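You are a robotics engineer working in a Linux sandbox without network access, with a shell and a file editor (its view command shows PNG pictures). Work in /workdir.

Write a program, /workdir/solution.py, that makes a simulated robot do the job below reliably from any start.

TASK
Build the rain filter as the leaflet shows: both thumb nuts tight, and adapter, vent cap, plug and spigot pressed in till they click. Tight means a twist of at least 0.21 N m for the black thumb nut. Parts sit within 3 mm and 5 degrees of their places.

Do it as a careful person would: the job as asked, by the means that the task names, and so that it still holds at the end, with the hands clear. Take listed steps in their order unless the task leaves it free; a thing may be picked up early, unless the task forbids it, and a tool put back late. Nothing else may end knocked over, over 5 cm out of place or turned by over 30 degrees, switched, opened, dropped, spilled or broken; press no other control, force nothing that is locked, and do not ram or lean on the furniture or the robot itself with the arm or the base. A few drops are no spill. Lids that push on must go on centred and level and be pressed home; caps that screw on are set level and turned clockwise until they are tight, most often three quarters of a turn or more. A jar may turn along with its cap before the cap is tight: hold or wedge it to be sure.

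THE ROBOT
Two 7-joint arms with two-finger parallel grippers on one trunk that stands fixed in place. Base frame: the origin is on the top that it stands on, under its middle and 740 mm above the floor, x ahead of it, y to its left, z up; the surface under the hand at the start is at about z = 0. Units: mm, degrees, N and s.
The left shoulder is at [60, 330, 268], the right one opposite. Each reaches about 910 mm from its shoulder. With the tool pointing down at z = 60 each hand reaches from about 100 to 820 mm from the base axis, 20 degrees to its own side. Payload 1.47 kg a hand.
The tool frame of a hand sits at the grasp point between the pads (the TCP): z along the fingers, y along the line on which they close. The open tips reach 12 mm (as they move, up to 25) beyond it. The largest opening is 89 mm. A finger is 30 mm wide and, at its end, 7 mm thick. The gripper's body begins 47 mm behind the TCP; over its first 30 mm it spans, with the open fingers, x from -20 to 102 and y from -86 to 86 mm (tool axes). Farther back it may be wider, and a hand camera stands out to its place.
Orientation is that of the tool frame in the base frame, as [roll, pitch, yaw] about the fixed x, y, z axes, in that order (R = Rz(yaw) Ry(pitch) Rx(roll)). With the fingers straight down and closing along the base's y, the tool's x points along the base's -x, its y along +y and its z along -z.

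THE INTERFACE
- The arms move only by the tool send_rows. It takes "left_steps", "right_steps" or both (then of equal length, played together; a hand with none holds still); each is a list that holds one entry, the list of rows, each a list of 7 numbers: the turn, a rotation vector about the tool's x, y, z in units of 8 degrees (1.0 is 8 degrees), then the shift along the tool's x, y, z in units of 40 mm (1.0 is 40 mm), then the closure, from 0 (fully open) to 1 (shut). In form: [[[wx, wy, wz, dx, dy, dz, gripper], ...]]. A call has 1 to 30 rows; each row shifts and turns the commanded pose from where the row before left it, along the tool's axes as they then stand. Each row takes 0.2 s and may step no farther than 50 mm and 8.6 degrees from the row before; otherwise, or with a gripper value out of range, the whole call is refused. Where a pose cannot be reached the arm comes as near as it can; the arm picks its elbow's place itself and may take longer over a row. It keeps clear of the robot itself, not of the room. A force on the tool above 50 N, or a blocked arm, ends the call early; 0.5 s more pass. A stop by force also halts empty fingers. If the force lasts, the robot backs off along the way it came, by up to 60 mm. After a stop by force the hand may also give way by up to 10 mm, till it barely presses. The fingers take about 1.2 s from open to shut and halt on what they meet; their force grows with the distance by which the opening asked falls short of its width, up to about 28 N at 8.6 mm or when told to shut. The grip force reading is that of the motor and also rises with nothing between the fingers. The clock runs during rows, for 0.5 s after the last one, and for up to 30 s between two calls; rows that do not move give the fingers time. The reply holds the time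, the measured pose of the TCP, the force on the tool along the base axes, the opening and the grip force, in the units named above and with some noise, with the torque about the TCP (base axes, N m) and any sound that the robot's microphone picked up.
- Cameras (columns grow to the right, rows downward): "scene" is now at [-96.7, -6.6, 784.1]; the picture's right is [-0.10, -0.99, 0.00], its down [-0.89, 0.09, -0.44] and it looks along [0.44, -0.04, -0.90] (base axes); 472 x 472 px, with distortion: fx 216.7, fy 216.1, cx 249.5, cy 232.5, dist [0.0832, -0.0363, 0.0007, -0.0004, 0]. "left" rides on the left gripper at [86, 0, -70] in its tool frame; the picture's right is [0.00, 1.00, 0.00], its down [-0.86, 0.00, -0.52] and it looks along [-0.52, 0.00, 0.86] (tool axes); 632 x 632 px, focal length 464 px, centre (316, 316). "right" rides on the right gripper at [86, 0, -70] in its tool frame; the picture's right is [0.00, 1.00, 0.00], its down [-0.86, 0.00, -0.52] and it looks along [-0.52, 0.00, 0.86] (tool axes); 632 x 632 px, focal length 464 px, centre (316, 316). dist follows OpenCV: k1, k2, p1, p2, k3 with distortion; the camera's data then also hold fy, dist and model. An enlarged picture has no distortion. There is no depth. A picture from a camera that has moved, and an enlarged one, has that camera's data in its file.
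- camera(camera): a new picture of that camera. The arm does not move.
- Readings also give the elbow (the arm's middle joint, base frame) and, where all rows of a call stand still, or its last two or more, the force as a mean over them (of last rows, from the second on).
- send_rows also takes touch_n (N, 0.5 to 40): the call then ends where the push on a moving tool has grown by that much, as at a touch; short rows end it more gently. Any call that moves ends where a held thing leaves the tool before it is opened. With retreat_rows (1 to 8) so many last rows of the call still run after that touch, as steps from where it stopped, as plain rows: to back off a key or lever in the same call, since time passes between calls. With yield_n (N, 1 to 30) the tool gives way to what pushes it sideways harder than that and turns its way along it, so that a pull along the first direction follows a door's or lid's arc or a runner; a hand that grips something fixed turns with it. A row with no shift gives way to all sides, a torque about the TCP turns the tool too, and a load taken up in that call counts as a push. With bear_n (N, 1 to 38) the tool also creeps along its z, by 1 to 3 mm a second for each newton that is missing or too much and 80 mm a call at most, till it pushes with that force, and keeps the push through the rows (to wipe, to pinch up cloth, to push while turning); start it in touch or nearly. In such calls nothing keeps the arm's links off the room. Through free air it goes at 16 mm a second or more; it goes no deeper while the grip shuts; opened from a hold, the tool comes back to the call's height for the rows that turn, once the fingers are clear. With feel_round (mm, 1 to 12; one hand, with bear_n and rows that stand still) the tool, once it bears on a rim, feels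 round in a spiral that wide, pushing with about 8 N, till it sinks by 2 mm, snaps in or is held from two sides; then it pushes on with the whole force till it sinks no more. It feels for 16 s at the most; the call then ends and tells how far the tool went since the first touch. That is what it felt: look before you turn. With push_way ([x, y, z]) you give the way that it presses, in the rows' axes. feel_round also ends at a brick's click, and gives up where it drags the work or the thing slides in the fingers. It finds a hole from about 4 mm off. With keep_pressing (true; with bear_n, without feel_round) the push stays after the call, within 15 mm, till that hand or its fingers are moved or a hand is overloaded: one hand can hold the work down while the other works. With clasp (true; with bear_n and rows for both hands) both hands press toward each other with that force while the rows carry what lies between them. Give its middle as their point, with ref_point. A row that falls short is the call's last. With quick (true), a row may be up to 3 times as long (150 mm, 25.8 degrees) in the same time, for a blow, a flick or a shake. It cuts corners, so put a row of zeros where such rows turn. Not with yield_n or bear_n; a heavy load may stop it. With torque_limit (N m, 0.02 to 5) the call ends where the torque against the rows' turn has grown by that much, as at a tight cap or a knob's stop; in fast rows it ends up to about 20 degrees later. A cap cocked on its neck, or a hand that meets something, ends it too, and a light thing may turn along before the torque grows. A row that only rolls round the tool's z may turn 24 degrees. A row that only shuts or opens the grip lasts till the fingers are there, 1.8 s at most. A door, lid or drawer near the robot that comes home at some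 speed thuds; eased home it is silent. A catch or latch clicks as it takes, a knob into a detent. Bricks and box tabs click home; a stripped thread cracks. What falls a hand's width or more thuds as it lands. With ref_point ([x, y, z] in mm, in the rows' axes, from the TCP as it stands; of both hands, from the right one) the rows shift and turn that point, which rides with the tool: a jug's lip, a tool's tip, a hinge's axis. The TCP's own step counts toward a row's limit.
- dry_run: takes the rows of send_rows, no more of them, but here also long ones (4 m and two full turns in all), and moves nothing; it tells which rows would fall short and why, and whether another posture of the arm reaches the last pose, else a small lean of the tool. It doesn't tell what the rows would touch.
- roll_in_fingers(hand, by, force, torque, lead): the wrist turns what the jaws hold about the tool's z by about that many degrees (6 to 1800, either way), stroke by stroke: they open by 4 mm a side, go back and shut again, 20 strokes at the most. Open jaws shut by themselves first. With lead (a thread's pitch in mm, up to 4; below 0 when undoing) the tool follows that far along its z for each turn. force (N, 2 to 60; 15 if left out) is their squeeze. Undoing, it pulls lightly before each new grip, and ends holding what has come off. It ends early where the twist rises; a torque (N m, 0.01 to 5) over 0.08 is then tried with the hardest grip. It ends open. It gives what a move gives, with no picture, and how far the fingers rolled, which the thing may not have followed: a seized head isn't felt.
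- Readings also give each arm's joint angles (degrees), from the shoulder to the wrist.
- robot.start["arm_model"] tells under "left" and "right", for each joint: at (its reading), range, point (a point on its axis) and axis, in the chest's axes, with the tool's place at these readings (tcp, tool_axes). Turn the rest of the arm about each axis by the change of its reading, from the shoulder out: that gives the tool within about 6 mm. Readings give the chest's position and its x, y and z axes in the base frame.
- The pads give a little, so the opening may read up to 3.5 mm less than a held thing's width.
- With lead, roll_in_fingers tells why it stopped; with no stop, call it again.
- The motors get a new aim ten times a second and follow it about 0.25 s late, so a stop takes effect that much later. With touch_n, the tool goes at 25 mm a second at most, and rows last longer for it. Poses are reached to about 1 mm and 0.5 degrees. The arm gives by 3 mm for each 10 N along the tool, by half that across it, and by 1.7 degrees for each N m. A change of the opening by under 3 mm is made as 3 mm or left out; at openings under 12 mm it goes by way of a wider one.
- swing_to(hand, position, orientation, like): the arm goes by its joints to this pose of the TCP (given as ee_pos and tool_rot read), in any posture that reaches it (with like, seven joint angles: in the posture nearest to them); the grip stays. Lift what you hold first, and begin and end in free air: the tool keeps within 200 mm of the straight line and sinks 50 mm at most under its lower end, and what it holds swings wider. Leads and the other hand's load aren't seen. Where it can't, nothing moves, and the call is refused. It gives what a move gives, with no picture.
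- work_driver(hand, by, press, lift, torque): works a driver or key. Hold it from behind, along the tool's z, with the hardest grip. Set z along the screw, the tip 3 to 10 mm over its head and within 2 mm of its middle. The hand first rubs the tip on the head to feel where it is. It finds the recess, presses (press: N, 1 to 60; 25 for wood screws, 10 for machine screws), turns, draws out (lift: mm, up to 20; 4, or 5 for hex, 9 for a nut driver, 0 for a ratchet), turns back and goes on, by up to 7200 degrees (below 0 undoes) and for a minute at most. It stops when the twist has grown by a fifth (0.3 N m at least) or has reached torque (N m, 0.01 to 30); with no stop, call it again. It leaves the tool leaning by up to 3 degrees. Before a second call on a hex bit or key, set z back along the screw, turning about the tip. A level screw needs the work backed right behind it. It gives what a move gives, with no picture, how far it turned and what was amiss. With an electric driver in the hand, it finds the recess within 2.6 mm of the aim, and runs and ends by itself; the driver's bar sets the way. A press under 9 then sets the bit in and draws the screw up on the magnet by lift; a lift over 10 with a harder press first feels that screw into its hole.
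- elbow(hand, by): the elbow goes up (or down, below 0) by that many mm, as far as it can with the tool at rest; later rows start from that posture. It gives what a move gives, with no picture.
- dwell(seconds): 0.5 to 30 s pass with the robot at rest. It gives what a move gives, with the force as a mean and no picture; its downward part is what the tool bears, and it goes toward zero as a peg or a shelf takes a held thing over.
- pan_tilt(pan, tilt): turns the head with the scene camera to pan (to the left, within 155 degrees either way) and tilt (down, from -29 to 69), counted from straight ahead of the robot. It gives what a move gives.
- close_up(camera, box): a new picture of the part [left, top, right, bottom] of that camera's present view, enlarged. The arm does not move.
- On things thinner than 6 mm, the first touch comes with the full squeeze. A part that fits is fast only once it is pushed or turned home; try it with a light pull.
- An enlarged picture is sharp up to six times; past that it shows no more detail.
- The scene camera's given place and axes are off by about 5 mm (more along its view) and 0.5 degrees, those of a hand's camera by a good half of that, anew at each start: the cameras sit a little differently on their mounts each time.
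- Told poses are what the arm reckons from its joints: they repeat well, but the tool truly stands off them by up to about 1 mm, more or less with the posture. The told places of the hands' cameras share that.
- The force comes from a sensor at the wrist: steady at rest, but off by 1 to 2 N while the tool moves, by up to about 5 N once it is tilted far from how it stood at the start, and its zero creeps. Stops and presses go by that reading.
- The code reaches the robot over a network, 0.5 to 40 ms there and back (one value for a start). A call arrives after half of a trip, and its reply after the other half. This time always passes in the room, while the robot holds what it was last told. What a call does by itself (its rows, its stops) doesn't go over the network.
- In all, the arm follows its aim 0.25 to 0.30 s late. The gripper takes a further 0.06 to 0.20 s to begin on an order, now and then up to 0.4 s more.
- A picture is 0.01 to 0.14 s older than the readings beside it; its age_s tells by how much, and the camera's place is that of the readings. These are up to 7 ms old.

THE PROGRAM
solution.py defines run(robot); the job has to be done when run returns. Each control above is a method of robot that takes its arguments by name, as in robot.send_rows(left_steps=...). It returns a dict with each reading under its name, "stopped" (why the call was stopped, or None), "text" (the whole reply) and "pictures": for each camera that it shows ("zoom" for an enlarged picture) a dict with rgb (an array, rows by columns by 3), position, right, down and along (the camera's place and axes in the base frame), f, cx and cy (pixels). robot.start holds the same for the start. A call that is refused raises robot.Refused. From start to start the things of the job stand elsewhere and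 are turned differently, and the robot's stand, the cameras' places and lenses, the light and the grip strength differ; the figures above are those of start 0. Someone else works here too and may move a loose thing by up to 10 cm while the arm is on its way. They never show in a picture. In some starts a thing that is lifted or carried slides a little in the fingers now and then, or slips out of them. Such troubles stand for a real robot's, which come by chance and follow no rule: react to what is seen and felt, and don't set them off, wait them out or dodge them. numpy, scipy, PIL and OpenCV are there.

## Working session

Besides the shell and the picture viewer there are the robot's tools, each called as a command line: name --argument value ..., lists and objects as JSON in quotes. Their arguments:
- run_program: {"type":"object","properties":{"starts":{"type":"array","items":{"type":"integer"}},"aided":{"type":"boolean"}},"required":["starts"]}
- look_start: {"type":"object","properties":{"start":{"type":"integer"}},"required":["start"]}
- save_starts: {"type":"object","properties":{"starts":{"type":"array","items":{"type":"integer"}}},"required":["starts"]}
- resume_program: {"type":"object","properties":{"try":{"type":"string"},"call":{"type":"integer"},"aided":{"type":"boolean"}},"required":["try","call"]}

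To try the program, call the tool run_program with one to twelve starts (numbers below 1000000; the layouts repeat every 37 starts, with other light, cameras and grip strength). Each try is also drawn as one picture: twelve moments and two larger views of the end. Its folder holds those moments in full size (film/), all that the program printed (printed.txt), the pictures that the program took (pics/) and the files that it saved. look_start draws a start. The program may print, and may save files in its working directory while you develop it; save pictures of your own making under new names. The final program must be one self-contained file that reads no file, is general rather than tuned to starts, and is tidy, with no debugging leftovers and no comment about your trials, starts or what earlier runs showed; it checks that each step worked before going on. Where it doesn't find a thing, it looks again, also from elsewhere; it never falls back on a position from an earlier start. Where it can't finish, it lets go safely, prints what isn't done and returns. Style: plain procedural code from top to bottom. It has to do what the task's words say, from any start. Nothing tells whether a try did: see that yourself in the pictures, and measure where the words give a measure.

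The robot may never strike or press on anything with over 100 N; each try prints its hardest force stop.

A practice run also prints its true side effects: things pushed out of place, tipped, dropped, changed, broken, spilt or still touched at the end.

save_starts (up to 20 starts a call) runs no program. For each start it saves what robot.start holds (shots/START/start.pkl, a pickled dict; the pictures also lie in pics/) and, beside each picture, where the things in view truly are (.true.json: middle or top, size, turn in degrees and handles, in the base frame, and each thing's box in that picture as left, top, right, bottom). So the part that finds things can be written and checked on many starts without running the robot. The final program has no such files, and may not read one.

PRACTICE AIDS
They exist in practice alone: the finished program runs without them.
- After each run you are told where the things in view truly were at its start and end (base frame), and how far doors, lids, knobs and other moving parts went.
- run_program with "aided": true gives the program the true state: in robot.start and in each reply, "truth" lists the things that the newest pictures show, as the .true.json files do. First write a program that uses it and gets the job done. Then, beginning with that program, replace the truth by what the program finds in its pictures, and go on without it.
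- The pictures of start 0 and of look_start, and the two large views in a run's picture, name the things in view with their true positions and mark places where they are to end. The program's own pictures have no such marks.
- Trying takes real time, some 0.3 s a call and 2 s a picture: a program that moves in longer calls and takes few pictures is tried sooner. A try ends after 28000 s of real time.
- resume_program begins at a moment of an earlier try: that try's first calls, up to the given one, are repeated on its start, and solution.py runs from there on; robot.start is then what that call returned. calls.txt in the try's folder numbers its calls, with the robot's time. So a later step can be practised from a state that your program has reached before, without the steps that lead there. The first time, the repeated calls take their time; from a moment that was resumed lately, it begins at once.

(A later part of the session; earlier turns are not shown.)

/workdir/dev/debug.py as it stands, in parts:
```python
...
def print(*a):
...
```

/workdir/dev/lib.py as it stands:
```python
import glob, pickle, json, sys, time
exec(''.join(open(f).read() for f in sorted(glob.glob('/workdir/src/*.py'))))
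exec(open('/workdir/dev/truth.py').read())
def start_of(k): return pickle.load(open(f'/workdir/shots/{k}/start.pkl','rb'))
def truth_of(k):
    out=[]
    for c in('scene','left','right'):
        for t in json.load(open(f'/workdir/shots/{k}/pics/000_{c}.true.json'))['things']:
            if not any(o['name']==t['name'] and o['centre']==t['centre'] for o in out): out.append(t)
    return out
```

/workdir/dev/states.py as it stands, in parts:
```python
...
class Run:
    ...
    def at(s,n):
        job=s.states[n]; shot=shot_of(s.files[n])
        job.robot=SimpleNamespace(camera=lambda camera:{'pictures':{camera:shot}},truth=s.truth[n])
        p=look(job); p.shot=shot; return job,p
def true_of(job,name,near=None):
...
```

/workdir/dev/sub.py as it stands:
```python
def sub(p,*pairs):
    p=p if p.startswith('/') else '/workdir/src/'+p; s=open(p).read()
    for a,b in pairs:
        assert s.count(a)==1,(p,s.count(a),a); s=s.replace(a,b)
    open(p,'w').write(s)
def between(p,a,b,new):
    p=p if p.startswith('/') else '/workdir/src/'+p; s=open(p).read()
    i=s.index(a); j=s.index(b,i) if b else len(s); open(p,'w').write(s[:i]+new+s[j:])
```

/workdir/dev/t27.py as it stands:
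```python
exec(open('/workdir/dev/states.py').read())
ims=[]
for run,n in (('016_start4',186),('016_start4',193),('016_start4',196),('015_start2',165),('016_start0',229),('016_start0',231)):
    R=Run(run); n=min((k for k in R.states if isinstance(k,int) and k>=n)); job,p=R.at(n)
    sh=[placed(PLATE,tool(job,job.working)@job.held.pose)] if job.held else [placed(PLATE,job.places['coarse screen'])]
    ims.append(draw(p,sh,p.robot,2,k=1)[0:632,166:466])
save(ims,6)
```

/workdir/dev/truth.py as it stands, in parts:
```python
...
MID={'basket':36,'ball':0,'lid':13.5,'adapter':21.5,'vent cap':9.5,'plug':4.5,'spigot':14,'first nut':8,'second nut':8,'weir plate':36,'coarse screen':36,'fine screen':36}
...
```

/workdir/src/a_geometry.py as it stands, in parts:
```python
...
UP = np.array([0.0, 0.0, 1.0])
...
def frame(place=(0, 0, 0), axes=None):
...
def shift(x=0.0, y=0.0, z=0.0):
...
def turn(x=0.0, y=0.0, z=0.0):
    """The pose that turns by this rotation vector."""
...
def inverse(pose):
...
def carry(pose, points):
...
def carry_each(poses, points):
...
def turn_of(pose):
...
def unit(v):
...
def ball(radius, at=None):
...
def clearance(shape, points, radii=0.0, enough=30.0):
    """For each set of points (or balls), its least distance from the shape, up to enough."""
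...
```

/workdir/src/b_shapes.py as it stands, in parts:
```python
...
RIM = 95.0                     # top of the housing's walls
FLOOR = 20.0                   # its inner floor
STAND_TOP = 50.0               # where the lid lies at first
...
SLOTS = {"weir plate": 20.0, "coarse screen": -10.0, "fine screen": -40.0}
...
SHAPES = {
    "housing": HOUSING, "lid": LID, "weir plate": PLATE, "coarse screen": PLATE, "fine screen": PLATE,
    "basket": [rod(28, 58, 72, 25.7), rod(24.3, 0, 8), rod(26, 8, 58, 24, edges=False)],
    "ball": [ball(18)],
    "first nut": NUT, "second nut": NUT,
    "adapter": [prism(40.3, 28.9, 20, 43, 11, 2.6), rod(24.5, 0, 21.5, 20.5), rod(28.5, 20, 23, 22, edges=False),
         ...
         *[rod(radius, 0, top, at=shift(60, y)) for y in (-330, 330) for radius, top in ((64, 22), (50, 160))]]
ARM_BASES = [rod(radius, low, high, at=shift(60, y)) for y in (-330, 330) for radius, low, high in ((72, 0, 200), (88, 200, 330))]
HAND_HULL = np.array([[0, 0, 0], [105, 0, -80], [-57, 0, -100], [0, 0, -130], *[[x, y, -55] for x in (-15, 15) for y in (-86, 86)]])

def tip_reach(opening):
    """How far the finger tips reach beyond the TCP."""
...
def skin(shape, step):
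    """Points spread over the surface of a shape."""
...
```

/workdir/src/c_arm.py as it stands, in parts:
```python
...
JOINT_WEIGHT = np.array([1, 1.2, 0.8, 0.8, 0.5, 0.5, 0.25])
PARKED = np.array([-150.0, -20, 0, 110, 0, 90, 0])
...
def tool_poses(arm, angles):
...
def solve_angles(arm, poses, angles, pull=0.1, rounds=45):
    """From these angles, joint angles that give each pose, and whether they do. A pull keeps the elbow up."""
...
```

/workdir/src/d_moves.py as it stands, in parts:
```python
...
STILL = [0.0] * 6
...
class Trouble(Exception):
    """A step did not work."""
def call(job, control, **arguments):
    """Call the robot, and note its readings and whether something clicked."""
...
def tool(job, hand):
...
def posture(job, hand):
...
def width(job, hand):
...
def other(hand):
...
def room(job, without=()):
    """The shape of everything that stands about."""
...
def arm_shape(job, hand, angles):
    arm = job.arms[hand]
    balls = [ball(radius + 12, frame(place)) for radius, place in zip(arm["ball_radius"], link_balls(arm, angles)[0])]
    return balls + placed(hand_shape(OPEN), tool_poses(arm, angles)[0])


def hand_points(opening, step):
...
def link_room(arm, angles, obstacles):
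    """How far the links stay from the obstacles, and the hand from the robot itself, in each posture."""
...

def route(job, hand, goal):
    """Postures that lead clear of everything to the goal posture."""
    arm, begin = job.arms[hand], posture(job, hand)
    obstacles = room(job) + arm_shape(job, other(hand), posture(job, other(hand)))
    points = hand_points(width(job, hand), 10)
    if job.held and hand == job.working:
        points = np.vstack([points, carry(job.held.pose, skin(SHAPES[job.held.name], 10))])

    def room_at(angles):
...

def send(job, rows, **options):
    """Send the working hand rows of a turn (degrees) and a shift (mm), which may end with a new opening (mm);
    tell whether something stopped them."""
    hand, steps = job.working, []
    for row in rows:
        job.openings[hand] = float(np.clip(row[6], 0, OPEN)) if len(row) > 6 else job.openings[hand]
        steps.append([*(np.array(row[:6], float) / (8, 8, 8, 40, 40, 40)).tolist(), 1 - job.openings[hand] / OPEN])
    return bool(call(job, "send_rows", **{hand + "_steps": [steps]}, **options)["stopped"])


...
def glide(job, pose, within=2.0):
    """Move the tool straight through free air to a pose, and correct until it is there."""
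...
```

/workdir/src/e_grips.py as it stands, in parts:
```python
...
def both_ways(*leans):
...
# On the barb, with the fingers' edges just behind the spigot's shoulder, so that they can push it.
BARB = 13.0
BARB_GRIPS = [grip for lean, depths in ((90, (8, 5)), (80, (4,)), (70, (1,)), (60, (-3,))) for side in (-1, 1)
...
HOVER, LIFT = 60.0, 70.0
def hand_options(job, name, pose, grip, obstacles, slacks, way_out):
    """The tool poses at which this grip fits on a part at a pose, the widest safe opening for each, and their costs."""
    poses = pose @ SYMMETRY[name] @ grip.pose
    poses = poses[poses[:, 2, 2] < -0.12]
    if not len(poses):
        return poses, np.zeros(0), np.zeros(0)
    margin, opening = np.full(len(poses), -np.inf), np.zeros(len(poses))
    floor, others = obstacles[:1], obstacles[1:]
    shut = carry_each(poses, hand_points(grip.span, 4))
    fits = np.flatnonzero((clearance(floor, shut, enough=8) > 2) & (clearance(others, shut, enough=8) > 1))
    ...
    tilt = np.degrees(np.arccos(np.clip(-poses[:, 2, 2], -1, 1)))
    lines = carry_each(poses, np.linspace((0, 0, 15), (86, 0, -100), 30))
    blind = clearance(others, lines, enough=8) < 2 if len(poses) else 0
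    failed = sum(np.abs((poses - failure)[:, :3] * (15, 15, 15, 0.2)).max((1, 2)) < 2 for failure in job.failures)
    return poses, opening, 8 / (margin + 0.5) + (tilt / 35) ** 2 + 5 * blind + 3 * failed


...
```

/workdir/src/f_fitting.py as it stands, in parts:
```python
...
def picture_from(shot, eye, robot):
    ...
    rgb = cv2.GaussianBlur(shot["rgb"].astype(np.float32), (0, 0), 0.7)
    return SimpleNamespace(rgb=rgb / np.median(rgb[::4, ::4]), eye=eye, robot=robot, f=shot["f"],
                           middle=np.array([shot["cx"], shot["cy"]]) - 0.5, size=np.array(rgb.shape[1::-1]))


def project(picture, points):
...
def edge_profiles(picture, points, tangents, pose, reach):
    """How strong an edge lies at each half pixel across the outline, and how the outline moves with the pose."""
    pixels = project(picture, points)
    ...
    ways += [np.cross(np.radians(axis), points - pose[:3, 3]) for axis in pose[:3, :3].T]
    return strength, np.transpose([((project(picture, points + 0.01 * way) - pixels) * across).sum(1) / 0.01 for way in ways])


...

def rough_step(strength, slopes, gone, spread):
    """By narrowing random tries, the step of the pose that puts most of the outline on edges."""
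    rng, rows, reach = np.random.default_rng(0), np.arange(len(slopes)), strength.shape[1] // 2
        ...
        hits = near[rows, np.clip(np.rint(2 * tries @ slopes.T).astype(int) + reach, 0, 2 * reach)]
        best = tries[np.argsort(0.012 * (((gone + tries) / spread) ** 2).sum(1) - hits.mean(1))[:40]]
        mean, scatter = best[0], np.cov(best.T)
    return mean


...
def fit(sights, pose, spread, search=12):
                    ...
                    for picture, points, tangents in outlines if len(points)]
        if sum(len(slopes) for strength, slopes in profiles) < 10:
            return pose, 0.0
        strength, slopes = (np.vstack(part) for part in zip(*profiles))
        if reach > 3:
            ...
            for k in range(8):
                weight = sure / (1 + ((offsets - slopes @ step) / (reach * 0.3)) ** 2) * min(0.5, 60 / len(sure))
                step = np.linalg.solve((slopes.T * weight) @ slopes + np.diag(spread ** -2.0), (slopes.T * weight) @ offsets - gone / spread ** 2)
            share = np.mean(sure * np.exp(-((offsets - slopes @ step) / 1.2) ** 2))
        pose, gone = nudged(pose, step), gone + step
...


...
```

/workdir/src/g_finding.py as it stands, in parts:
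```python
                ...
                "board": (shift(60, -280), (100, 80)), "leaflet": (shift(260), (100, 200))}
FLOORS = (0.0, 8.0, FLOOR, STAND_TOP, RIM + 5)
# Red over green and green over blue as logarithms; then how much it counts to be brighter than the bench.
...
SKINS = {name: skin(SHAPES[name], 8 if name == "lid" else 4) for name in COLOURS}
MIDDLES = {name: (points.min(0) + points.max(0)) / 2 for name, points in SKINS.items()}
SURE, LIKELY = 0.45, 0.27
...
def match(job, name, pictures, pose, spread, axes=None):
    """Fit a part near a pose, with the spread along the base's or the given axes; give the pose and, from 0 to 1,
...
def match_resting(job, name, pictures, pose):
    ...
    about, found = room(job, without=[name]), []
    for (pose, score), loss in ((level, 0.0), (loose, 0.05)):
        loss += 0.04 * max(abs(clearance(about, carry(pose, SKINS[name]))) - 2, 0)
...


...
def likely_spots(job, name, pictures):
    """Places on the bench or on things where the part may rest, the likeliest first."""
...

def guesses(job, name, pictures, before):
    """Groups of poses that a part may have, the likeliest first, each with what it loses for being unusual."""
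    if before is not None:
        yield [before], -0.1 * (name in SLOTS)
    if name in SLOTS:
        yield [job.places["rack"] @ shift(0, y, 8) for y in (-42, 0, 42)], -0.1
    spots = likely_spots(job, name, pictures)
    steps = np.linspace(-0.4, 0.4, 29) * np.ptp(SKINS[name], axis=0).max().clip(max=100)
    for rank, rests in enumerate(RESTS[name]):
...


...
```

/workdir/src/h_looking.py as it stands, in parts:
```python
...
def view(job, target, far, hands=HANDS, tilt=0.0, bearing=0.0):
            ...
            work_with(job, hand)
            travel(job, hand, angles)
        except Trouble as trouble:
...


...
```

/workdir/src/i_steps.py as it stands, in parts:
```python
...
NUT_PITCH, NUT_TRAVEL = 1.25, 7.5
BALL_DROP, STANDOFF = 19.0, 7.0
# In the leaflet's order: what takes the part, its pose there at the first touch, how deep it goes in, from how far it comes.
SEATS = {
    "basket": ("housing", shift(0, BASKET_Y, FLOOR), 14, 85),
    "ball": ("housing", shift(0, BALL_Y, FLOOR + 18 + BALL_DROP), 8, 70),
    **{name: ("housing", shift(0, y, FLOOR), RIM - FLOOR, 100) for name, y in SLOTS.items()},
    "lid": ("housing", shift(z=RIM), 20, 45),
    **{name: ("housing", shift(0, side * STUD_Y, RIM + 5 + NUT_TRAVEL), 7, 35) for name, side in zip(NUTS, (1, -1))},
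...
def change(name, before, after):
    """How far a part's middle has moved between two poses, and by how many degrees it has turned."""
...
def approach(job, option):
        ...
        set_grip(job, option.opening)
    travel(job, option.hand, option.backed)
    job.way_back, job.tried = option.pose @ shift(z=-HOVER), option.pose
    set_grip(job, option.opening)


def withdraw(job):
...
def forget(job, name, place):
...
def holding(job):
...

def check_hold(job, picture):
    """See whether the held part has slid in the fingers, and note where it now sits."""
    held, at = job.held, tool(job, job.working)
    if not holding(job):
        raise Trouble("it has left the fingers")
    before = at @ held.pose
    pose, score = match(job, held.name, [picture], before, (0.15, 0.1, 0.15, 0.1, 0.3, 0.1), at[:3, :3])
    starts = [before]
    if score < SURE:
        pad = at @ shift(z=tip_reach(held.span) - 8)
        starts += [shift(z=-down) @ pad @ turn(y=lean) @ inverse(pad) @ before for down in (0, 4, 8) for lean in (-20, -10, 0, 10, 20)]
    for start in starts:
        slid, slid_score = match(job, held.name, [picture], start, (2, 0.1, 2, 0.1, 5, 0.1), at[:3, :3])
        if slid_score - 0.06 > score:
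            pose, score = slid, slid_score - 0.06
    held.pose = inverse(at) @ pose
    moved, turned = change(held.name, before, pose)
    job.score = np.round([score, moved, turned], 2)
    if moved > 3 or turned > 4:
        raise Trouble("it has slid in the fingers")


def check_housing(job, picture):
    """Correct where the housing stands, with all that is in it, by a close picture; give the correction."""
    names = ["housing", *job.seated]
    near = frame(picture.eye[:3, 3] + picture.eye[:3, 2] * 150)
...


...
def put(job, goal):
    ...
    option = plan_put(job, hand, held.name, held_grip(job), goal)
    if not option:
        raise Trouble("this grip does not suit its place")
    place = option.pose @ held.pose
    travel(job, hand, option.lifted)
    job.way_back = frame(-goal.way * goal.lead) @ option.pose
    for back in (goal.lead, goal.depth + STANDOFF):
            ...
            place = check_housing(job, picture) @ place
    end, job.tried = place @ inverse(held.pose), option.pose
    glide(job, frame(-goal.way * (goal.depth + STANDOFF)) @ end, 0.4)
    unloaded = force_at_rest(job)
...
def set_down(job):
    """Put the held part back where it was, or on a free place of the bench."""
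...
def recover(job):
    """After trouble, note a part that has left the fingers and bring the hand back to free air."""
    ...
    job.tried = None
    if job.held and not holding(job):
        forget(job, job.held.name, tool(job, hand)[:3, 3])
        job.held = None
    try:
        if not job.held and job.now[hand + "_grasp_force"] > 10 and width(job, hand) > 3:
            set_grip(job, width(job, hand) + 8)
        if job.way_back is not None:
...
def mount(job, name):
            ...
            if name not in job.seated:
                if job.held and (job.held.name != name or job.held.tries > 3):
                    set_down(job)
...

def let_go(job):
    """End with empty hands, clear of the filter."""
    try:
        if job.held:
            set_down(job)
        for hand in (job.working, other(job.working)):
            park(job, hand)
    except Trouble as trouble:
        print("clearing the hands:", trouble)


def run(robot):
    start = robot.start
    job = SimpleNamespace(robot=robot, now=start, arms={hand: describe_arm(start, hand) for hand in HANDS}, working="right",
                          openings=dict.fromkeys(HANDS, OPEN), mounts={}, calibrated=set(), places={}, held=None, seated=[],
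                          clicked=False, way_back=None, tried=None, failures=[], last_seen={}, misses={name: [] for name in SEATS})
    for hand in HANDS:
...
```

View /workdir/v/a.png

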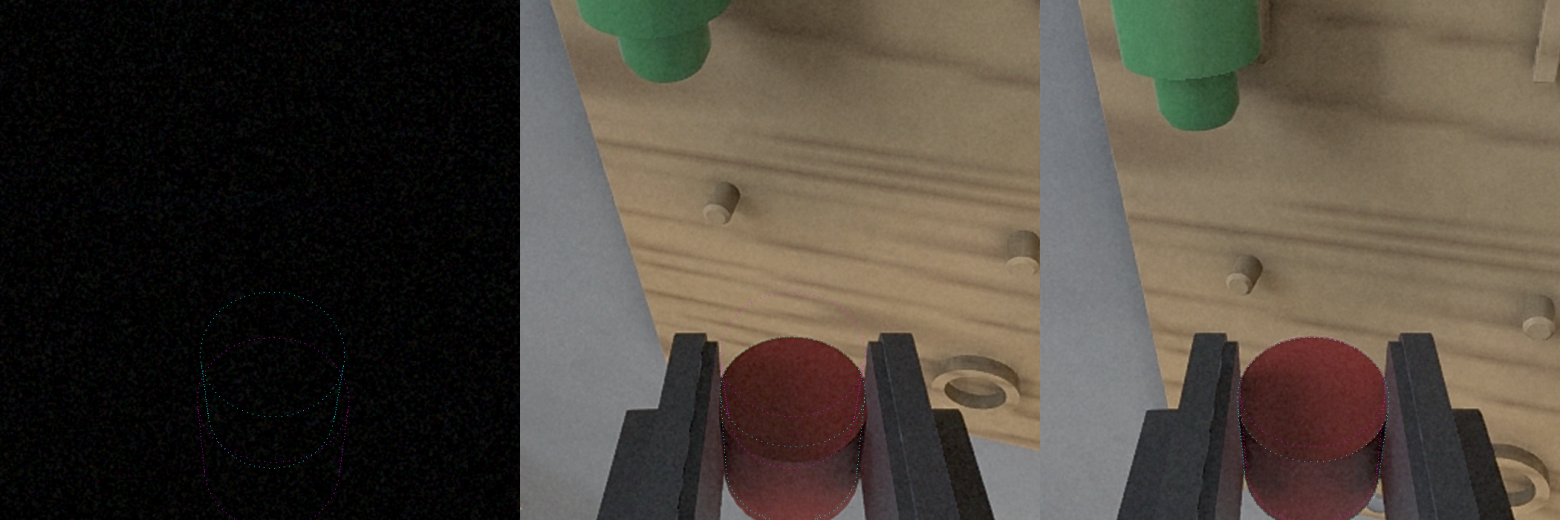

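```bash
cd /workdir; sed -i 's/job=s.states\[n\]; shot=/job=s.states[n]; job.clicked=False; shot=/' dev/states.py; sed -i "s/('016_start4',186),('016_start4',193),('016_start4',196)/('016_start4',188),('016_start4',190),('016_start4',193)/" dev/t27.py; OMP_NUM_THREADS=1 python3 dev/t27.py
```

```text
(no output)
```

View /workdir/v/a.png

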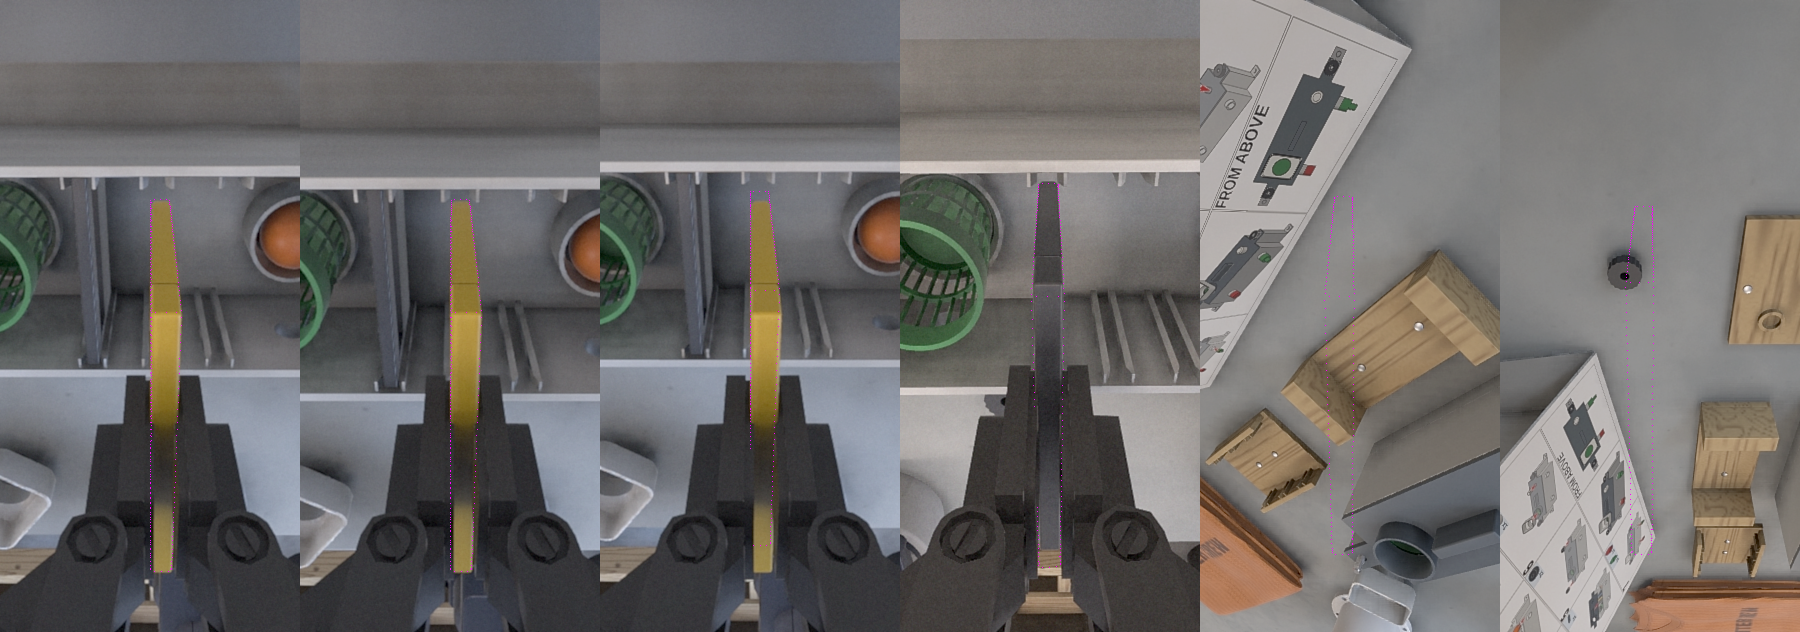

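```bash
cd /workdir; ls runs/016_start0/pics | wc -l; ls runs/016_start0/pics | head -8; ls runs/016_start4/pics | wc -l; cp -r src /tmp/src_before6; python3 - <<'E'
exec(open('dev/sub.py').read())
sub('b_shapes.py',
("((72, 0, 200), (88, 200, 330))","((78, 0, 200), (84, 200, 330))"),
("HAND_HULL = np.array([[0, 0, 0], [105, 0, -80], [-57, 0, -100], [0, 0, -130], *[[x, y, -55] for x in (-15, 15) for y in (-86, 86)]])",
"""HAND_HULL = np.array([(x, side * y, z) for side in (-1, 1)
                      for x, y, z in ((15, 25, 25), (-15, 25, 25), (15, 70, -50), (-15, 70, -50), (107, 14, -75),
                                      (85, 14, -62), (-57, 17, -100), (30, 50, -140), (-30, 50, -140))])"""))
sub('d_moves.py',("ball(radius + 12, frame(place))","ball(radius + 22, frame(place))"))
between('d_moves.py','def route(job, hand, goal):','def send(job',
'''def shortest_way(stops, open_way, blocked):
    """The shortest chain of stops from the first to the second whose legs are all open; or None."""
    lengths, tested = np.linalg.norm((stops[:, None] - stops) * JOINT_WEIGHT, axis=2) + 12, set()
    for a, b in blocked:
        lengths[a, b] = lengths[b, a] = 0
    for attempt in range(1500):
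        before, order = dijkstra(lengths, indices=1, return_predecessors=True)[1], [0]
        while before[order[-1]] >= 0:
            order.append(before[order[-1]])
        if len(order) == 1:
            return None
        for a, b in set(zip(order, order[1:])) - tested:
            if not open_way(stops[a], stops[b]):
                lengths[a, b] = lengths[b, a] = 0
                blocked.append((a, b))
                break
            tested.add((a, b))
        else:
            return stops[order]


def route(job, goal):
    """Postures that lead the working arm clear of everything to the goal posture."""
    hand = job.working
    arm, ends = job.arms[hand], np.array([posture(job, hand), goal])
    obstacles = room(job) + arm_shape(job, other(hand), posture(job, other(hand)))
    points = hand_points(width(job, hand), 10)
    if job.held:
        points = np.vstack([points, carry(job.held.pose, skin(SHAPES[job.held.name], 10))])

    def room_at(angles):
        return np.minimum(link_room(arm, angles, obstacles), clearance(obstacles, carry_each(tool_poses(arm, angles), points)))

    at_ends, end_poses = room_at(ends), tool_poses(arm, ends)

    def free(angles):
        return room_at(angles) >= np.minimum(18, (at_ends - 1.5 + 0.4 * np.abs(angles[:, None] - ends).max(2)).min(1))

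    def open_way(a, b):
        path = np.linspace(a, b, int(np.abs((b - a) * JOINT_WEIGHT).max() / 1.5) + 2)
        return free(path[::5]).all() and free(path).all()

    if open_way(*ends):
        return ends
    near = [shift(z=height) @ end_poses for height in (35, 70, 130, 220)] + [end_poses @ shift(z=-back) for back in (40, 90)]
    pairs = [solve_angles(arm, poses, ends, pull=0.05)[0] for poses in near]
    pairs += [ends * (1, 0, 0, 0, 0, 0, 1) + PARKED * (0, 1, 1, 1, 1, 1, 0)]
    plain, stops, blocked = np.vstack(pairs + [pair.mean(0) for pair in pairs]), ends, []
    for scatter in (0, 4, 7, 10, 14):
        more = np.clip(plain + job.chance.normal(0, scatter, plain.shape) / JOINT_WEIGHT, *(arm["range"].T * 0.97))
        stops = np.vstack([stops, more[free(more)]])
        if (way := shortest_way(stops, open_way, blocked)) is not None:
            return way
    raise Trouble(f"no free way for the {hand} arm")


def swing(job, angles):
    """Swing the working arm straight to a posture; where the robot declines, lead the tool along the same way."""
    hand = job.working
    *between, pose = tool_poses(job.arms[hand], np.linspace(posture(job, hand), angles, 5)[1:])
    try:
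        reply = call(job, "swing_to", hand=hand, position=pose[:3, 3].tolist(), like=angles.tolist(),
                     orientation=Rotation.from_matrix(pose[:3, :3]).as_euler("xyz", degrees=True).tolist())
    except Trouble:
        for stop in [*between, pose]:
            glide(job, stop)
    else:
        if reply["stopped"]:
            raise Trouble(f"the {hand} arm was stopped: {reply['stopped']}")


def travel(job, goal):
    """Bring the working arm through free air to a posture."""
    stops, job.way_back = route(job, goal), None
    for begin, end in zip(stops, stops[1:]):
        legs = np.abs((end - begin) / (55, 45, 55, 55, 90, 70, 150)).max()
        for angles in np.linspace(begin, end, int(np.ceil(legs)) + 1)[1:] if legs > 0.005 else []:
            swing(job, angles)


def park(job, hand):
    job.working = hand
    if np.abs(posture(job, hand) - PARKED).max() > 8:
        travel(job, PARKED)


def work_with(job, hand):
    park(job, other(hand))
    job.working = hand


''')
sub('h_looking.py',("travel(job, hand, angles)","travel(job, angles)"))
sub('e_grips.py',
("""    lines = carry_each(poses, np.linspace((0, 0, 15), (86, 0, -100), 30))
    blind = clearance(others, lines, enough=8) < 2 if len(poses) else 0
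""","""    lines = carry_each(poses, np.linspace((0, 0, 15), (86, 0, -100), 30))
    lines = np.hstack([lines, carry_each(poses, np.linspace((0, 0, 15), (86, 0, -70), 30)) + 2 * way_out])
    blind = clearance(others, lines, enough=8) < 2 if len(poses) else 0
"""),("5 * blind + 3 * failed","5 * blind + 4 * failed"))
sub('f_fitting.py',
("rgb=rgb / np.median(rgb[::4, ::4])","rgb=rgb / max(np.median(rgb[::4, ::4]), 40)"),
('''    """How strong an edge lies at each half pixel across the outline, and how the outline moves with the pose."""''',
 '''    """How strong an edge lies at each half pixel across the outline, how the outline moves with the pose, and how
    much each point counts: more where few others run its way."""'''),
("""    return strength, np.transpose([((project(picture, points + 0.01 * way) - pixels) * across).sum(1) / 0.01 for way in ways])
""","""    slopes = np.transpose([((project(picture, points + 0.01 * way) - pixels) * across).sum(1) / 0.01 for way in ways])
    rarity = (across @ np.linalg.inv(across.T @ across + 3 * np.eye(2)) * across).sum(1)
    return strength, slopes, 0.3 + 0.7 * rarity / max(rarity.mean(), 1e-9)
"""),
("def rough_step(strength, slopes, gone, spread):","def rough_step(strength, slopes, counts, gone, spread):"),
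("- hits.mean(1))[:40]]","- hits @ counts / len(counts))[:40]]"),
("if sum(len(slopes) for strength, slopes in profiles) < 10:","if sum(len(profile[0]) for profile in profiles) < 10:"),
("strength, slopes = (np.vstack(part) for part in zip(*profiles))","strength, slopes, counts = (np.concatenate(part) for part in zip(*profiles))"),
("rough_step(strength, slopes, gone, spread)\n","rough_step(strength, slopes, counts, gone, spread)\n"),
("weight = sure / (1","weight = counts * sure / (1"),
("share = np.mean(sure * np.exp","share = np.mean(counts * sure * np.exp"))
sub('i_steps.py',
("""    travel(job, option.hand, option.backed)
    job.way_back, job.tried = option.pose @ shift(z=-HOVER), option.pose
""","""    job.tried = option.pose
    travel(job, option.backed)
    job.way_back = option.pose @ shift(z=-HOVER)
"""),
("""    place = option.pose @ held.pose
    travel(job, hand, option.lifted)
""","""    place, job.tried = option.pose @ held.pose, option.pose
    travel(job, option.lifted)
"""),
("    end, job.tried = place @ inverse(held.pose), option.pose\n","    end = place @ inverse(held.pose)\n"),
("clicked=False, way_back=None,","chance=np.random.default_rng(0), clicked=False, way_back=None,"))
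between('i_steps.py','def check_hold(job, picture):','def check_housing',
'''def check_hold(job, picture):
    """See whether the held part has slid down or swung in the fingers, and note where it now sits."""
    held, at = job.held, tool(job, job.working)
    if not holding(job):
        raise Trouble("it has left the fingers")
    before, pad = at @ held.pose, at @ shift(z=tip_reach(held.span) - 8)
    down = -unit(UP - at[2, 1] * at[:3, 1])
    pose, score = match(job, held.name, [picture], before, (0.2, 0.25, 0.2, 0.15, 0.3, 0.15), at[:3, :3])
    slides = [(slide, 0) for slide in (0, 3, 6, 9, 12, 15)]
    swings = [(slide, lean) for slide in (-3, 3, 9) for lean in both_ways(6, 12, 20)]
    for changes in (slides, swings):
        for slide, lean in changes if score < (0.7 if changes is slides else SURE) else []:
            start = frame(down * slide) @ pad @ turn(y=lean) @ inverse(pad) @ before
            slid, slid_score = match(job, held.name, [picture], start, (1, 0.25, 1, 0.15, 2, 0.15), at[:3, :3])
            if slid_score - 0.08 > max(score, LIKELY):
                pose, score = slid, slid_score - 0.08
    pose = pose if score > LIKELY else before
    held.pose = inverse(at) @ pose
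    moved, turned = change(held.name, before, pose)
    job.score = np.round([score, moved, turned], 2)
    if moved > 3 or turned > 4:
        raise Trouble("it has slid in the fingers")


''')
E
cat > dev/t28.py <<'E'
exec(open('/workdir/dev/states.py').read())
import collections, copy
res=collections.defaultdict(list); t0=time.time()
for run in sys.argv[1:]:
    R=Run(run); keys=sorted(k for k in R.states if isinstance(k,int)); first=None
    if len(R.files)<len(keys): continue
    for k in keys:
        if not R.states[k].held: first=None; continue
        job,p=R.at(k); name=job.held.name; at=tool(job,job.working); H=job.held.pose.copy(); c=carry(at@H,[0,0,MID[name]]); t=true_of(job,name,c)
        if first is not None or not t: continue
        first=k; e0=np.array(t['centre'])-c; est=np.degrees(np.arccos(np.clip((at@H)[2,2],-1,1)))
        out=[]
        for d in ((0,5,11) if np.linalg.norm(e0)<2.5 else (0,)):
            job.held.pose=inverse(at)@shift(z=d)@at@H
            try: check_hold(job,p)
            except Trouble: pass
            P=at@job.held.pose; e=carry(P,[0,0,MID[name]])-(c if np.linalg.norm(e0)<2.5 else np.array(t['centre']))
            tl=np.linalg.norm(turn_of(inverse(H)@job.held.pose))*(name!='ball')
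            res[name,d].append((np.linalg.norm(e),tl,job.score[0]))
            if np.linalg.norm(e)>1.6 or tl>2: print(run,k,name,'d',d,'e0',e0,'e',e,f'turn {tl:.1f} true tilt',t['tilt'],round(est),job.score)
for k in sorted(res):
    a=np.array(res[k]); print(k,len(a),'err med/max %.1f %.1f  turn %.1f %.1f  score min/med %.2f %.2f'%(np.median(a[:,0]),a[:,0].max(),np.median(a[:,1]),a[:,1].max(),a[:,2].min(),np.median(a[:,2])))
print(time.time()-t0)
E
OMP_NUM_THREADS=1 python3 dev/t28.py 016_start{4,13,20,3,16,25,33,1} 015_start{0,2,5}
```

```text
918
000_left.json
000_left.png
000_right.json
000_right.png
000_scene.json
000_scene.png
011_right.json
011_right.png
196
016_start4 131 ball d 0 e0 [ 0.7 -2.9  2. ] e [-0.7  1.9 -1.1] turn 0.0 true tilt 17 0 [0.6 1.4 0. ]
016_start4 188 coarse screen d 5 e0 [ 0.2 -0.3  0.1] e [-1.   0.1 -6.7] turn 3.6 true tilt 0 0 [ 0.4 11.7  3.6]
016_start4 307 first nut d 5 e0 [ 0.8 -0.6 -0.4] e [-1.3  1.2 -1.5] turn 0.4 true tilt 1 0 [0.4 6.8 0.4]
016_start4 307 first nut d 11 e0 [ 0.8 -0.6 -0.4] e [-1.3  1.2 -1.6] turn 0.4 true tilt 1 0 [ 0.4 12.7  0.4]
016_start4 584 plug d 0 e0 [-2.3 -0.7  1. ] e [ 2.2  0.7 -1. ] turn 0.1 true tilt 89 90 [0.4 0.1 0.1]
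016_start13 570 plug d 11 e0 [-1.1  0.4  0.3] e [ 0.  0. 11.] turn 0.0 true tilt 89 90 [0.1 0.  0. ]
016_start20 226 fine screen d 5 e0 [-0.3  0.3  0.6] e [ 0.3 -0.1  1.9] turn 0.7 true tilt 1 0 [0.5 3.1 0.7]
016_start20 591 plug d 5 e0 [1.1 0.2 1.1] e [ 0. -0.  5.] turn 0.0 true tilt 90 90 [0.1 0.  0. ]
016_start20 591 plug d 11 e0 [1.1 0.2 1.1] e [-0.  0. 11.] turn 0.0 true tilt 90 90 [0.1 0.  0. ]
016_start20 656 plug d 5 e0 [-0.8  0.   0.1] e [-0.  0.  5.] turn 0.0 true tilt 90 90 [0.1 0.  0. ]
016_start20 656 plug d 11 e0 [-0.8  0.   0.1] e [-0.  0. 11.] turn 0.0 true tilt 90 90 [0.1 0.  0. ]
016_start20 697 spigot d 5 e0 [ 0.2 -0.1 -0.4] e [0. 0. 5.] turn 0.0 true tilt 91 90 [0.1 0.  0. ]
016_start20 697 spigot d 11 e0 [ 0.2 -0.1 -0.4] e [ 0.  0. 11.] turn 0.0 true tilt 91 90 [0.1 0.  0. ]
016_start3 212 fine screen d 0 e0 [-1.9 -0.1 -1.9] e [0.1 0.2 1.7] turn 1.7 true tilt 2 0 [0.6 1.8 1.7]
016_start3 534 plug d 5 e0 [-1.3  1.1  0.5] e [0. 0. 5.] turn 0.0 true tilt 90 90 [0. 0. 0.]
016_start3 534 plug d 11 e0 [-1.3  1.1  0.5] e [ 0. -0. 11.] turn 0.0 true tilt 90 90 [0. 0. 0.]
016_start3 572 plug d 5 e0 [-0.1  1.  -0.8] e [0. 0. 5.] turn 0.0 true tilt 90 90 [0. 0. 0.]
016_start3 572 plug d 11 e0 [-0.1  1.  -0.8] e [ 0. -0. 11.] turn 0.0 true tilt 90 90 [0. 0. 0.]
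016_start16 120 ball d 0 e0 [ 0.3 -0.   0.1] e [-0.4 -1.4 -0.7] turn 0.0 true tilt 25 16 [0.7 1.6 0. ]
016_start16 120 ball d 5 e0 [ 0.3 -0.   0.1] e [-0.4 -1.5 -0.7] turn 0.0 true tilt 25 16 [0.7 5.9 0. ]
016_start16 120 ball d 11 e0 [ 0.3 -0.   0.1] e [-0.4 -1.5 -0.7] turn 0.0 true tilt 25 16 [ 0.7 11.8  0. ]
016_start16 361 second nut d 5 e0 [-0.   0.4  0.1] e [ 0.4 -1.8 -1.6] turn 0.5 true tilt 0 0 [0.4 6.9 0.5]
016_start16 361 second nut d 11 e0 [-0.   0.4  0.1] e [ 0.4 -1.8 -1.6] turn 0.5 true tilt 0 0 [ 0.4 12.8  0.5]
016_start16 527 plug d 5 e0 [-1.7  0.8  0.4] e [-0.  0.  5.] turn 0.0 true tilt 90 90 [0.1 0.  0. ]
016_start16 527 plug d 11 e0 [-1.7  0.8  0.4] e [ 0. -0. 11.] turn 0.0 true tilt 90 90 [0.1 0.  0. ]
016_start16 560 spigot d 5 e0 [-0.1  0.1  0.3] e [0. 0. 5.] turn 0.0 true tilt 91 90 [0.1 0.  0. ]
016_start16 560 spigot d 11 e0 [-0.1  0.1  0.3] e [ 0.  0. 11.] turn 0.0 true tilt 91 90 [0.1 0.  0. ]
016_start25 662 plug d 11 e0 [-0.7 -0.2  0.6] e [ 0. -0. 11.] turn 0.0 true tilt 90 90 [0.1 0.  0. ]
016_start33 262 first nut d 5 e0 [-0.  -0.3 -0.9] e [-1.4 -1.3 -1.7] turn 0.8 true tilt 0 0 [0.4 7.  0.8]
016_start33 262 first nut d 11 e0 [-0.  -0.3 -0.9] e [-1.4 -1.3 -1.7] turn 0.8 true tilt 0 0 [ 0.4 12.8  0.8]
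016_start33 528 spigot d 0 e0 [ 2.4 -0.1  1.3] e [-2.4  0.1 -1.3] turn 0.0 true tilt 89 90 [0.4 0.1 0. ]
016_start33 568 plug d 11 e0 [-1.4 -0.7  0.5] e [ 0.  0. 11.] turn 0.0 true tilt 90 90 [0.1 0.  0. ]
016_start33 605 plug d 11 e0 [-1.8 -1.   0.9] e [ 0.  0. 11.] turn 0.0 true tilt 90 91 [0.1 0.  0. ]
016_start33 633 plug d 11 e0 [-1.3 -0.7  1. ] e [ 0.  0. 11.] turn 0.0 true tilt 90 90 [0.1 0.  0. ]
016_start1 213 fine screen d 5 e0 [-0.8  0.5 -1.7] e [-1.5 -0.  -1.2] turn 0.8 true tilt 1 0 [0.6 6.4 0.8]
016_start1 213 fine screen d 11 e0 [-0.8  0.5 -1.7] e [-1.5 -0.  -1.1] turn 0.8 true tilt 1 0 [ 0.6 12.2  0.8]
015_start0 238 fine screen d 0 e0 [-0.3 -0.  -1.8] e [-0.7  0.2 -1.7] turn 1.1 true tilt 1 0 [0.5 1.9 1.1]
015_start0 312 first nut d 11 e0 [ 0.4 -0.3  0.1] e [-1.  -1.6 -1.6] turn 1.1 true tilt 0 0 [ 0.5 12.8  1.1]
015_start0 505 adapter d 0 e0 [ 0.3  1.  -4.9] e [-0.3 -0.9  0.1] turn 2.5 true tilt 2 0 [0.4 4.8 2.5]
015_start2 241 fine screen d 0 e0 [-3.  -0.5 -1.4] e [3.  0.5 1.3] turn 0.0 true tilt 2 0 [0.5 0.1 0. ]
015_start2 426 second nut d 0 e0 [-0.3 -0.   2.4] e [0.  1.1 1.5] turn 0.4 true tilt 1 0 [0.5 1.9 0.4]
015_start2 426 second nut d 5 e0 [-0.3 -0.   2.4] e [0.  1.4 1.3] turn 0.2 true tilt 1 0 [0.5 4.  0.2]
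015_start2 426 second nut d 11 e0 [-0.3 -0.   2.4] e [0.  1.4 1.3] turn 0.2 true tilt 1 0 [0.5 9.8 0.2]
015_start2 585 vent cap d 5 e0 [ 0.5 -0.8  0.5] e [-1.   0.1 -1.3] turn 0.6 true tilt 0 0 [0.5 6.4 0.7]
015_start2 585 vent cap d 11 e0 [ 0.5 -0.8  0.5] e [-1.   0.1 -1.3] turn 0.7 true tilt 0 0 [ 0.5 12.3  0.7]
015_start2 655 plug d 5 e0 [-1.3 -0.8  1. ] e [0. 0. 5.] turn 0.0 true tilt 90 90 [0.1 0.  0. ]
015_start2 655 plug d 11 e0 [-1.3 -0.8  1. ] e [ 0. -0. 11.] turn 0.0 true tilt 90 90 [0.1 0.  0. ]
015_start2 721 spigot d 5 e0 [1.2 0.6 0.2] e [-0.  0.  5.] turn 0.0 true tilt 90 90 [0.1 0.  0. ]
015_start2 721 spigot d 11 e0 [1.2 0.6 0.2] e [ 0.  0. 11.] turn 0.0 true tilt 90 90 [0.1 0.  0. ]
015_start5 320 first nut d 11 e0 [-0.1 -0.1 -0.1] e [-1.  -1.6 -1.8] turn 0.8 true tilt 0 0 [ 0.4 12.9  0.8]
('adapter', 0) 11 err med/max 0.1 1.0  turn 0.0 2.5  score min/med 0.38 0.45
('adapter', 5) 10 err med/max 0.2 0.7  turn 0.1 0.3  score min/med 0.33 0.38
('adapter', 11) 10 err med/max 0.2 1.5  turn 0.1 0.3  score min/med 0.33 0.38
('ball', 0) 11 err med/max 0.2 2.3  turn 0.0 0.0  score min/med 0.55 0.66
('ball', 5) 10 err med/max 0.7 1.7  turn 0.0 0.0  score min/med 0.52 0.64
('ball', 11) 10 err med/max 0.7 1.7  turn 0.0 0.0  score min/med 0.52 0.64
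('basket', 0) 11 err med/max 0.0 0.1  turn 0.0 0.0  score min/med 0.62 0.68
('basket', 5) 11 err med/max 0.1 0.4  turn 0.1 0.3  score min/med 0.54 0.60
('basket', 11) 11 err med/max 0.1 0.4  turn 0.1 0.3  score min/med 0.54 0.60
('coarse screen', 0) 11 err med/max 0.3 1.4  turn 0.2 0.9  score min/med 0.40 0.53
('coarse screen', 5) 10 err med/max 0.7 6.8  turn 0.2 3.6  score min/med 0.40 0.48
('coarse screen', 11) 10 err med/max 0.5 1.1  turn 0.2 0.9  score min/med 0.40 0.48
('fine screen', 0) 11 err med/max 0.5 3.3  turn 0.2 1.7  score min/med 0.48 0.59
('fine screen', 5) 8 err med/max 0.9 1.9  turn 0.7 1.5  score min/med 0.51 0.56
('fine screen', 11) 8 err med/max 0.7 1.9  turn 0.6 1.5  score min/med 0.51 0.56
('first nut', 0) 11 err med/max 0.0 0.1  turn 0.0 0.0  score min/med 0.43 0.48
('first nut', 5) 11 err med/max 0.8 2.6  turn 0.3 0.8  score min/med 0.35 0.43
('first nut', 11) 11 err med/max 0.8 2.6  turn 0.4 1.1  score min/med 0.36 0.43
('lid', 0) 11 err med/max 0.1 0.1  turn 0.1 0.1  score min/med 0.53 0.64
('lid', 5) 11 err med/max 0.1 0.1  turn 0.1 0.1  score min/med 0.46 0.56
('lid', 11) 11 err med/max 0.1 0.1  turn 0.1 0.1  score min/med 0.46 0.56
('plug', 0) 17 err med/max 0.1 2.5  turn 0.0 0.1  score min/med 0.01 0.58
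('plug', 5) 16 err med/max 0.4 5.0  turn 0.0 0.2  score min/med 0.01 0.51
('plug', 11) 16 err med/max 11.0 11.0  turn 0.0 0.1  score min/med 0.00 0.11
('second nut', 0) 11 err med/max 0.0 1.9  turn 0.0 0.4  score min/med 0.43 0.46
('second nut', 5) 11 err med/max 0.9 2.4  turn 0.3 0.5  score min/med 0.37 0.40
('second nut', 11) 11 err med/max 0.9 2.4  turn 0.2 0.5  score min/med 0.37 0.40
('spigot', 0) 11 err med/max 0.1 2.7  turn 0.0 0.3  score min/med 0.41 0.44
('spigot', 5) 10 err med/max 0.6 5.0  turn 0.2 0.3  score min/med 0.07 0.35
('spigot', 11) 10 err med/max 0.6 11.0  turn 0.2 0.3  score min/med 0.08 0.36
('vent cap', 0) 9 err med/max 0.1 1.3  turn 0.0 1.4  score min/med 0.50 0.57
('vent cap', 5) 9 err med/max 0.9 1.6  turn 0.3 1.4  score min/med 0.49 0.53
('vent cap', 11) 9 err med/max 0.9 1.6  turn 0.3 1.4  score min/med 0.49 0.54
('weir plate', 0) 11 err med/max 0.1 0.8  turn 0.1 0.4  score min/med 0.52 0.55
('weir plate', 5) 10 err med/max 0.4 0.7  turn 0.2 0.4  score min/med 0.45 0.51
('weir plate', 11) 10 err med/max 0.4 1.3  turn 0.2 0.5  score min/med 0.47 0.51
142.54067969322205
```

```bash
cd /workdir; python3 - <<'E'
exec(open('dev/sub.py').read())
sub('g_finding.py',
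("FLOORS = (0.0, 8.0, FLOOR, STAND_TOP, RIM + 5)","FLOORS = np.array([0.0, 8.0, FLOOR, STAND_TOP, RIM + 5])"),
("((level, 0.0), (loose, 0.05))","((level, 0.0), (loose, 0.12 if name in SLOTS else 0.05))"),
('''def guesses(job, name, pictures, before):''','''def settled(name, pose):
    """A pose that is nearly upright or lying, and nearly on a floor, made exactly so."""
    tilt = np.degrees(np.arccos(np.clip(pose[2, 2], -1, 1)))
    off = tilt - 90 * np.rint(tilt / 90)
    middle = frame(carry(pose, MIDDLES[name]))
    level = middle @ turn(*unit(np.cross(pose[:3, 2], UP)) * off) @ inverse(middle) @ pose
    sink = min(FLOORS - carry(level, SKINS[name])[:, 2].min(), key=abs)
    return shift(z=sink) @ level if abs(off) < 6 and abs(sink) < 3 else pose


def guesses(job, name, pictures, before):'''),
("""        yield [before], -0.1 * (name in SLOTS)
""","""        yield [settled(name, before)], -0.1 * (name in SLOTS)
"""),
("""    spots = likely_spots(job, name, pictures)
""","""    if name in job.last_seen:
        yield [job.places[SEATS[name][0]] @ SEATS[name][1]], 0.0
    spots = likely_spots(job, name, pictures)
"""))
sub('e_grips.py',("BARB = 13.0","BARB = 14.0"))
sub('i_steps.py',
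("""    if job.held and not holding(job):
        forget(job, job.held.name, tool(job, hand)[:3, 3])
        job.held = None
    try:
""","""    try:
        if job.held and not holding(job):
            forget(job, job.held.name, tool(job, hand)[:3, 3])
            job.held = None
            send(job, [STILL] * 5)
"""),
("""    if not option:
        raise Trouble("this grip does not suit its place")
""","""    if not option:
        held.tries += PUT_TRIES
        raise Trouble("this grip does not suit its place")
"""),
("job.held.tries > 3","job.held.tries >= PUT_TRIES"),
("BALL_DROP, STANDOFF = 19.0, 7.0\n","BALL_DROP, STANDOFF = 19.0, 7.0\nPUT_TRIES = 4\n"))
between('i_steps.py','def let_go(job):','def run(robot)','''def let_go(job):
    """End with empty hands, clear of the filter."""
    for attempt in range(8):
        try:
            if job.held:
                set_down(job)
            for hand in (job.working, other(job.working)):
                park(job, hand)
            return
        except Trouble as trouble:
            print("clearing the hands:", trouble)
            recover(job)


''')
E
grep -n "SEATS" src/*.py | head -20; cat dev/plan_all.py
```

```text
src/g_finding.py:153:        yield [job.places[SEATS[name][0]] @ SEATS[name][1]], 0.0
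src/i_steps.py:9:SEATS = {
src/i_steps.py:22:    anchor, pose, depth, lead = SEATS[name]
src/i_steps.py:221:            for near in SEATS if near in job.places and near not in (name, "lid", *job.seated)}
src/i_steps.py:438:                          chance=np.random.default_rng(0), clicked=False, way_back=None, tried=None, failures=[], last_seen={}, misses={name: [] for name in SEATS})
src/i_steps.py:441:    to_do = list(SEATS)
exec(open('/workdir/dev/lib.py').read())
ks=list(range(37))[int(sys.argv[1])::int(sys.argv[2])] if len(sys.argv)==3 else list(map(int,sys.argv[3:]))[int(sys.argv[1])::int(sys.argv[2])]
for k in ks:
    st=start_of(k); P=true_places(truth_of(k)); P.update(true_fixtures(P))
    for n in('plug','spigot'):
        if n in P and P[n][0,2]>0: P[n]=P[n]@shift(z=2*MID[n])@turn(x=180)
    job=SimpleNamespace(now=st,arms={h:describe_arm(st,h) for h in HANDS},places=P,held=None,working='right',failures=[],seated=[],last_seen={})
    out=[];t=time.time()
    for n in SEATS:
        g=seat_of(job,n)
        if n not in P: pass
        else:
            try: pp=P[n]; m,p,s=plan_fetch(job,n); job.working=p.take.hand; out+=[f'{n[:4]}{"*"+m if m!=n else ""}:{p.take.hand[0]}{p.grip.lean}/{p.cost:.0f}{"STAGED" if s else ""}']*int(p.cost>9 or bool(s))
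            except Trouble: out.append(f'{n[:4]}:NONE{pp[:3,3].round().astype(int).tolist()}')
        P[n]=g.pose; job.seated.append(n)
        try:
            if n in PRESSES: o,gr=plan_reach(job,n,P[n],PRESSES[n],(0.,),-3*g.way); out+=[f'[press {n[:4]} {o.hand[0]}{gr.cost:.1f}/{o.cost:.0f}]']*int(o.cost+gr.cost>5)
            if n in NUTS: o,gr=plan_reach(job,n,P[n],grips_at(10,29.4,(0,),(4,)),(8.6,),10*UP); r=roll_range(job,o); out+=[f'[screw {o.hand[0]}{o.cost:.0f} {r[0]}..{r[1]}]']*int(o.cost>5 or r[1]-r[0]<240)
        except Trouble as e: out.append(f'[{n} {e}!!]')
    print(k,int(P['housing'][1,3]),f'{time.time()-t:.0f}s',' '.join(out),flush=True)
```

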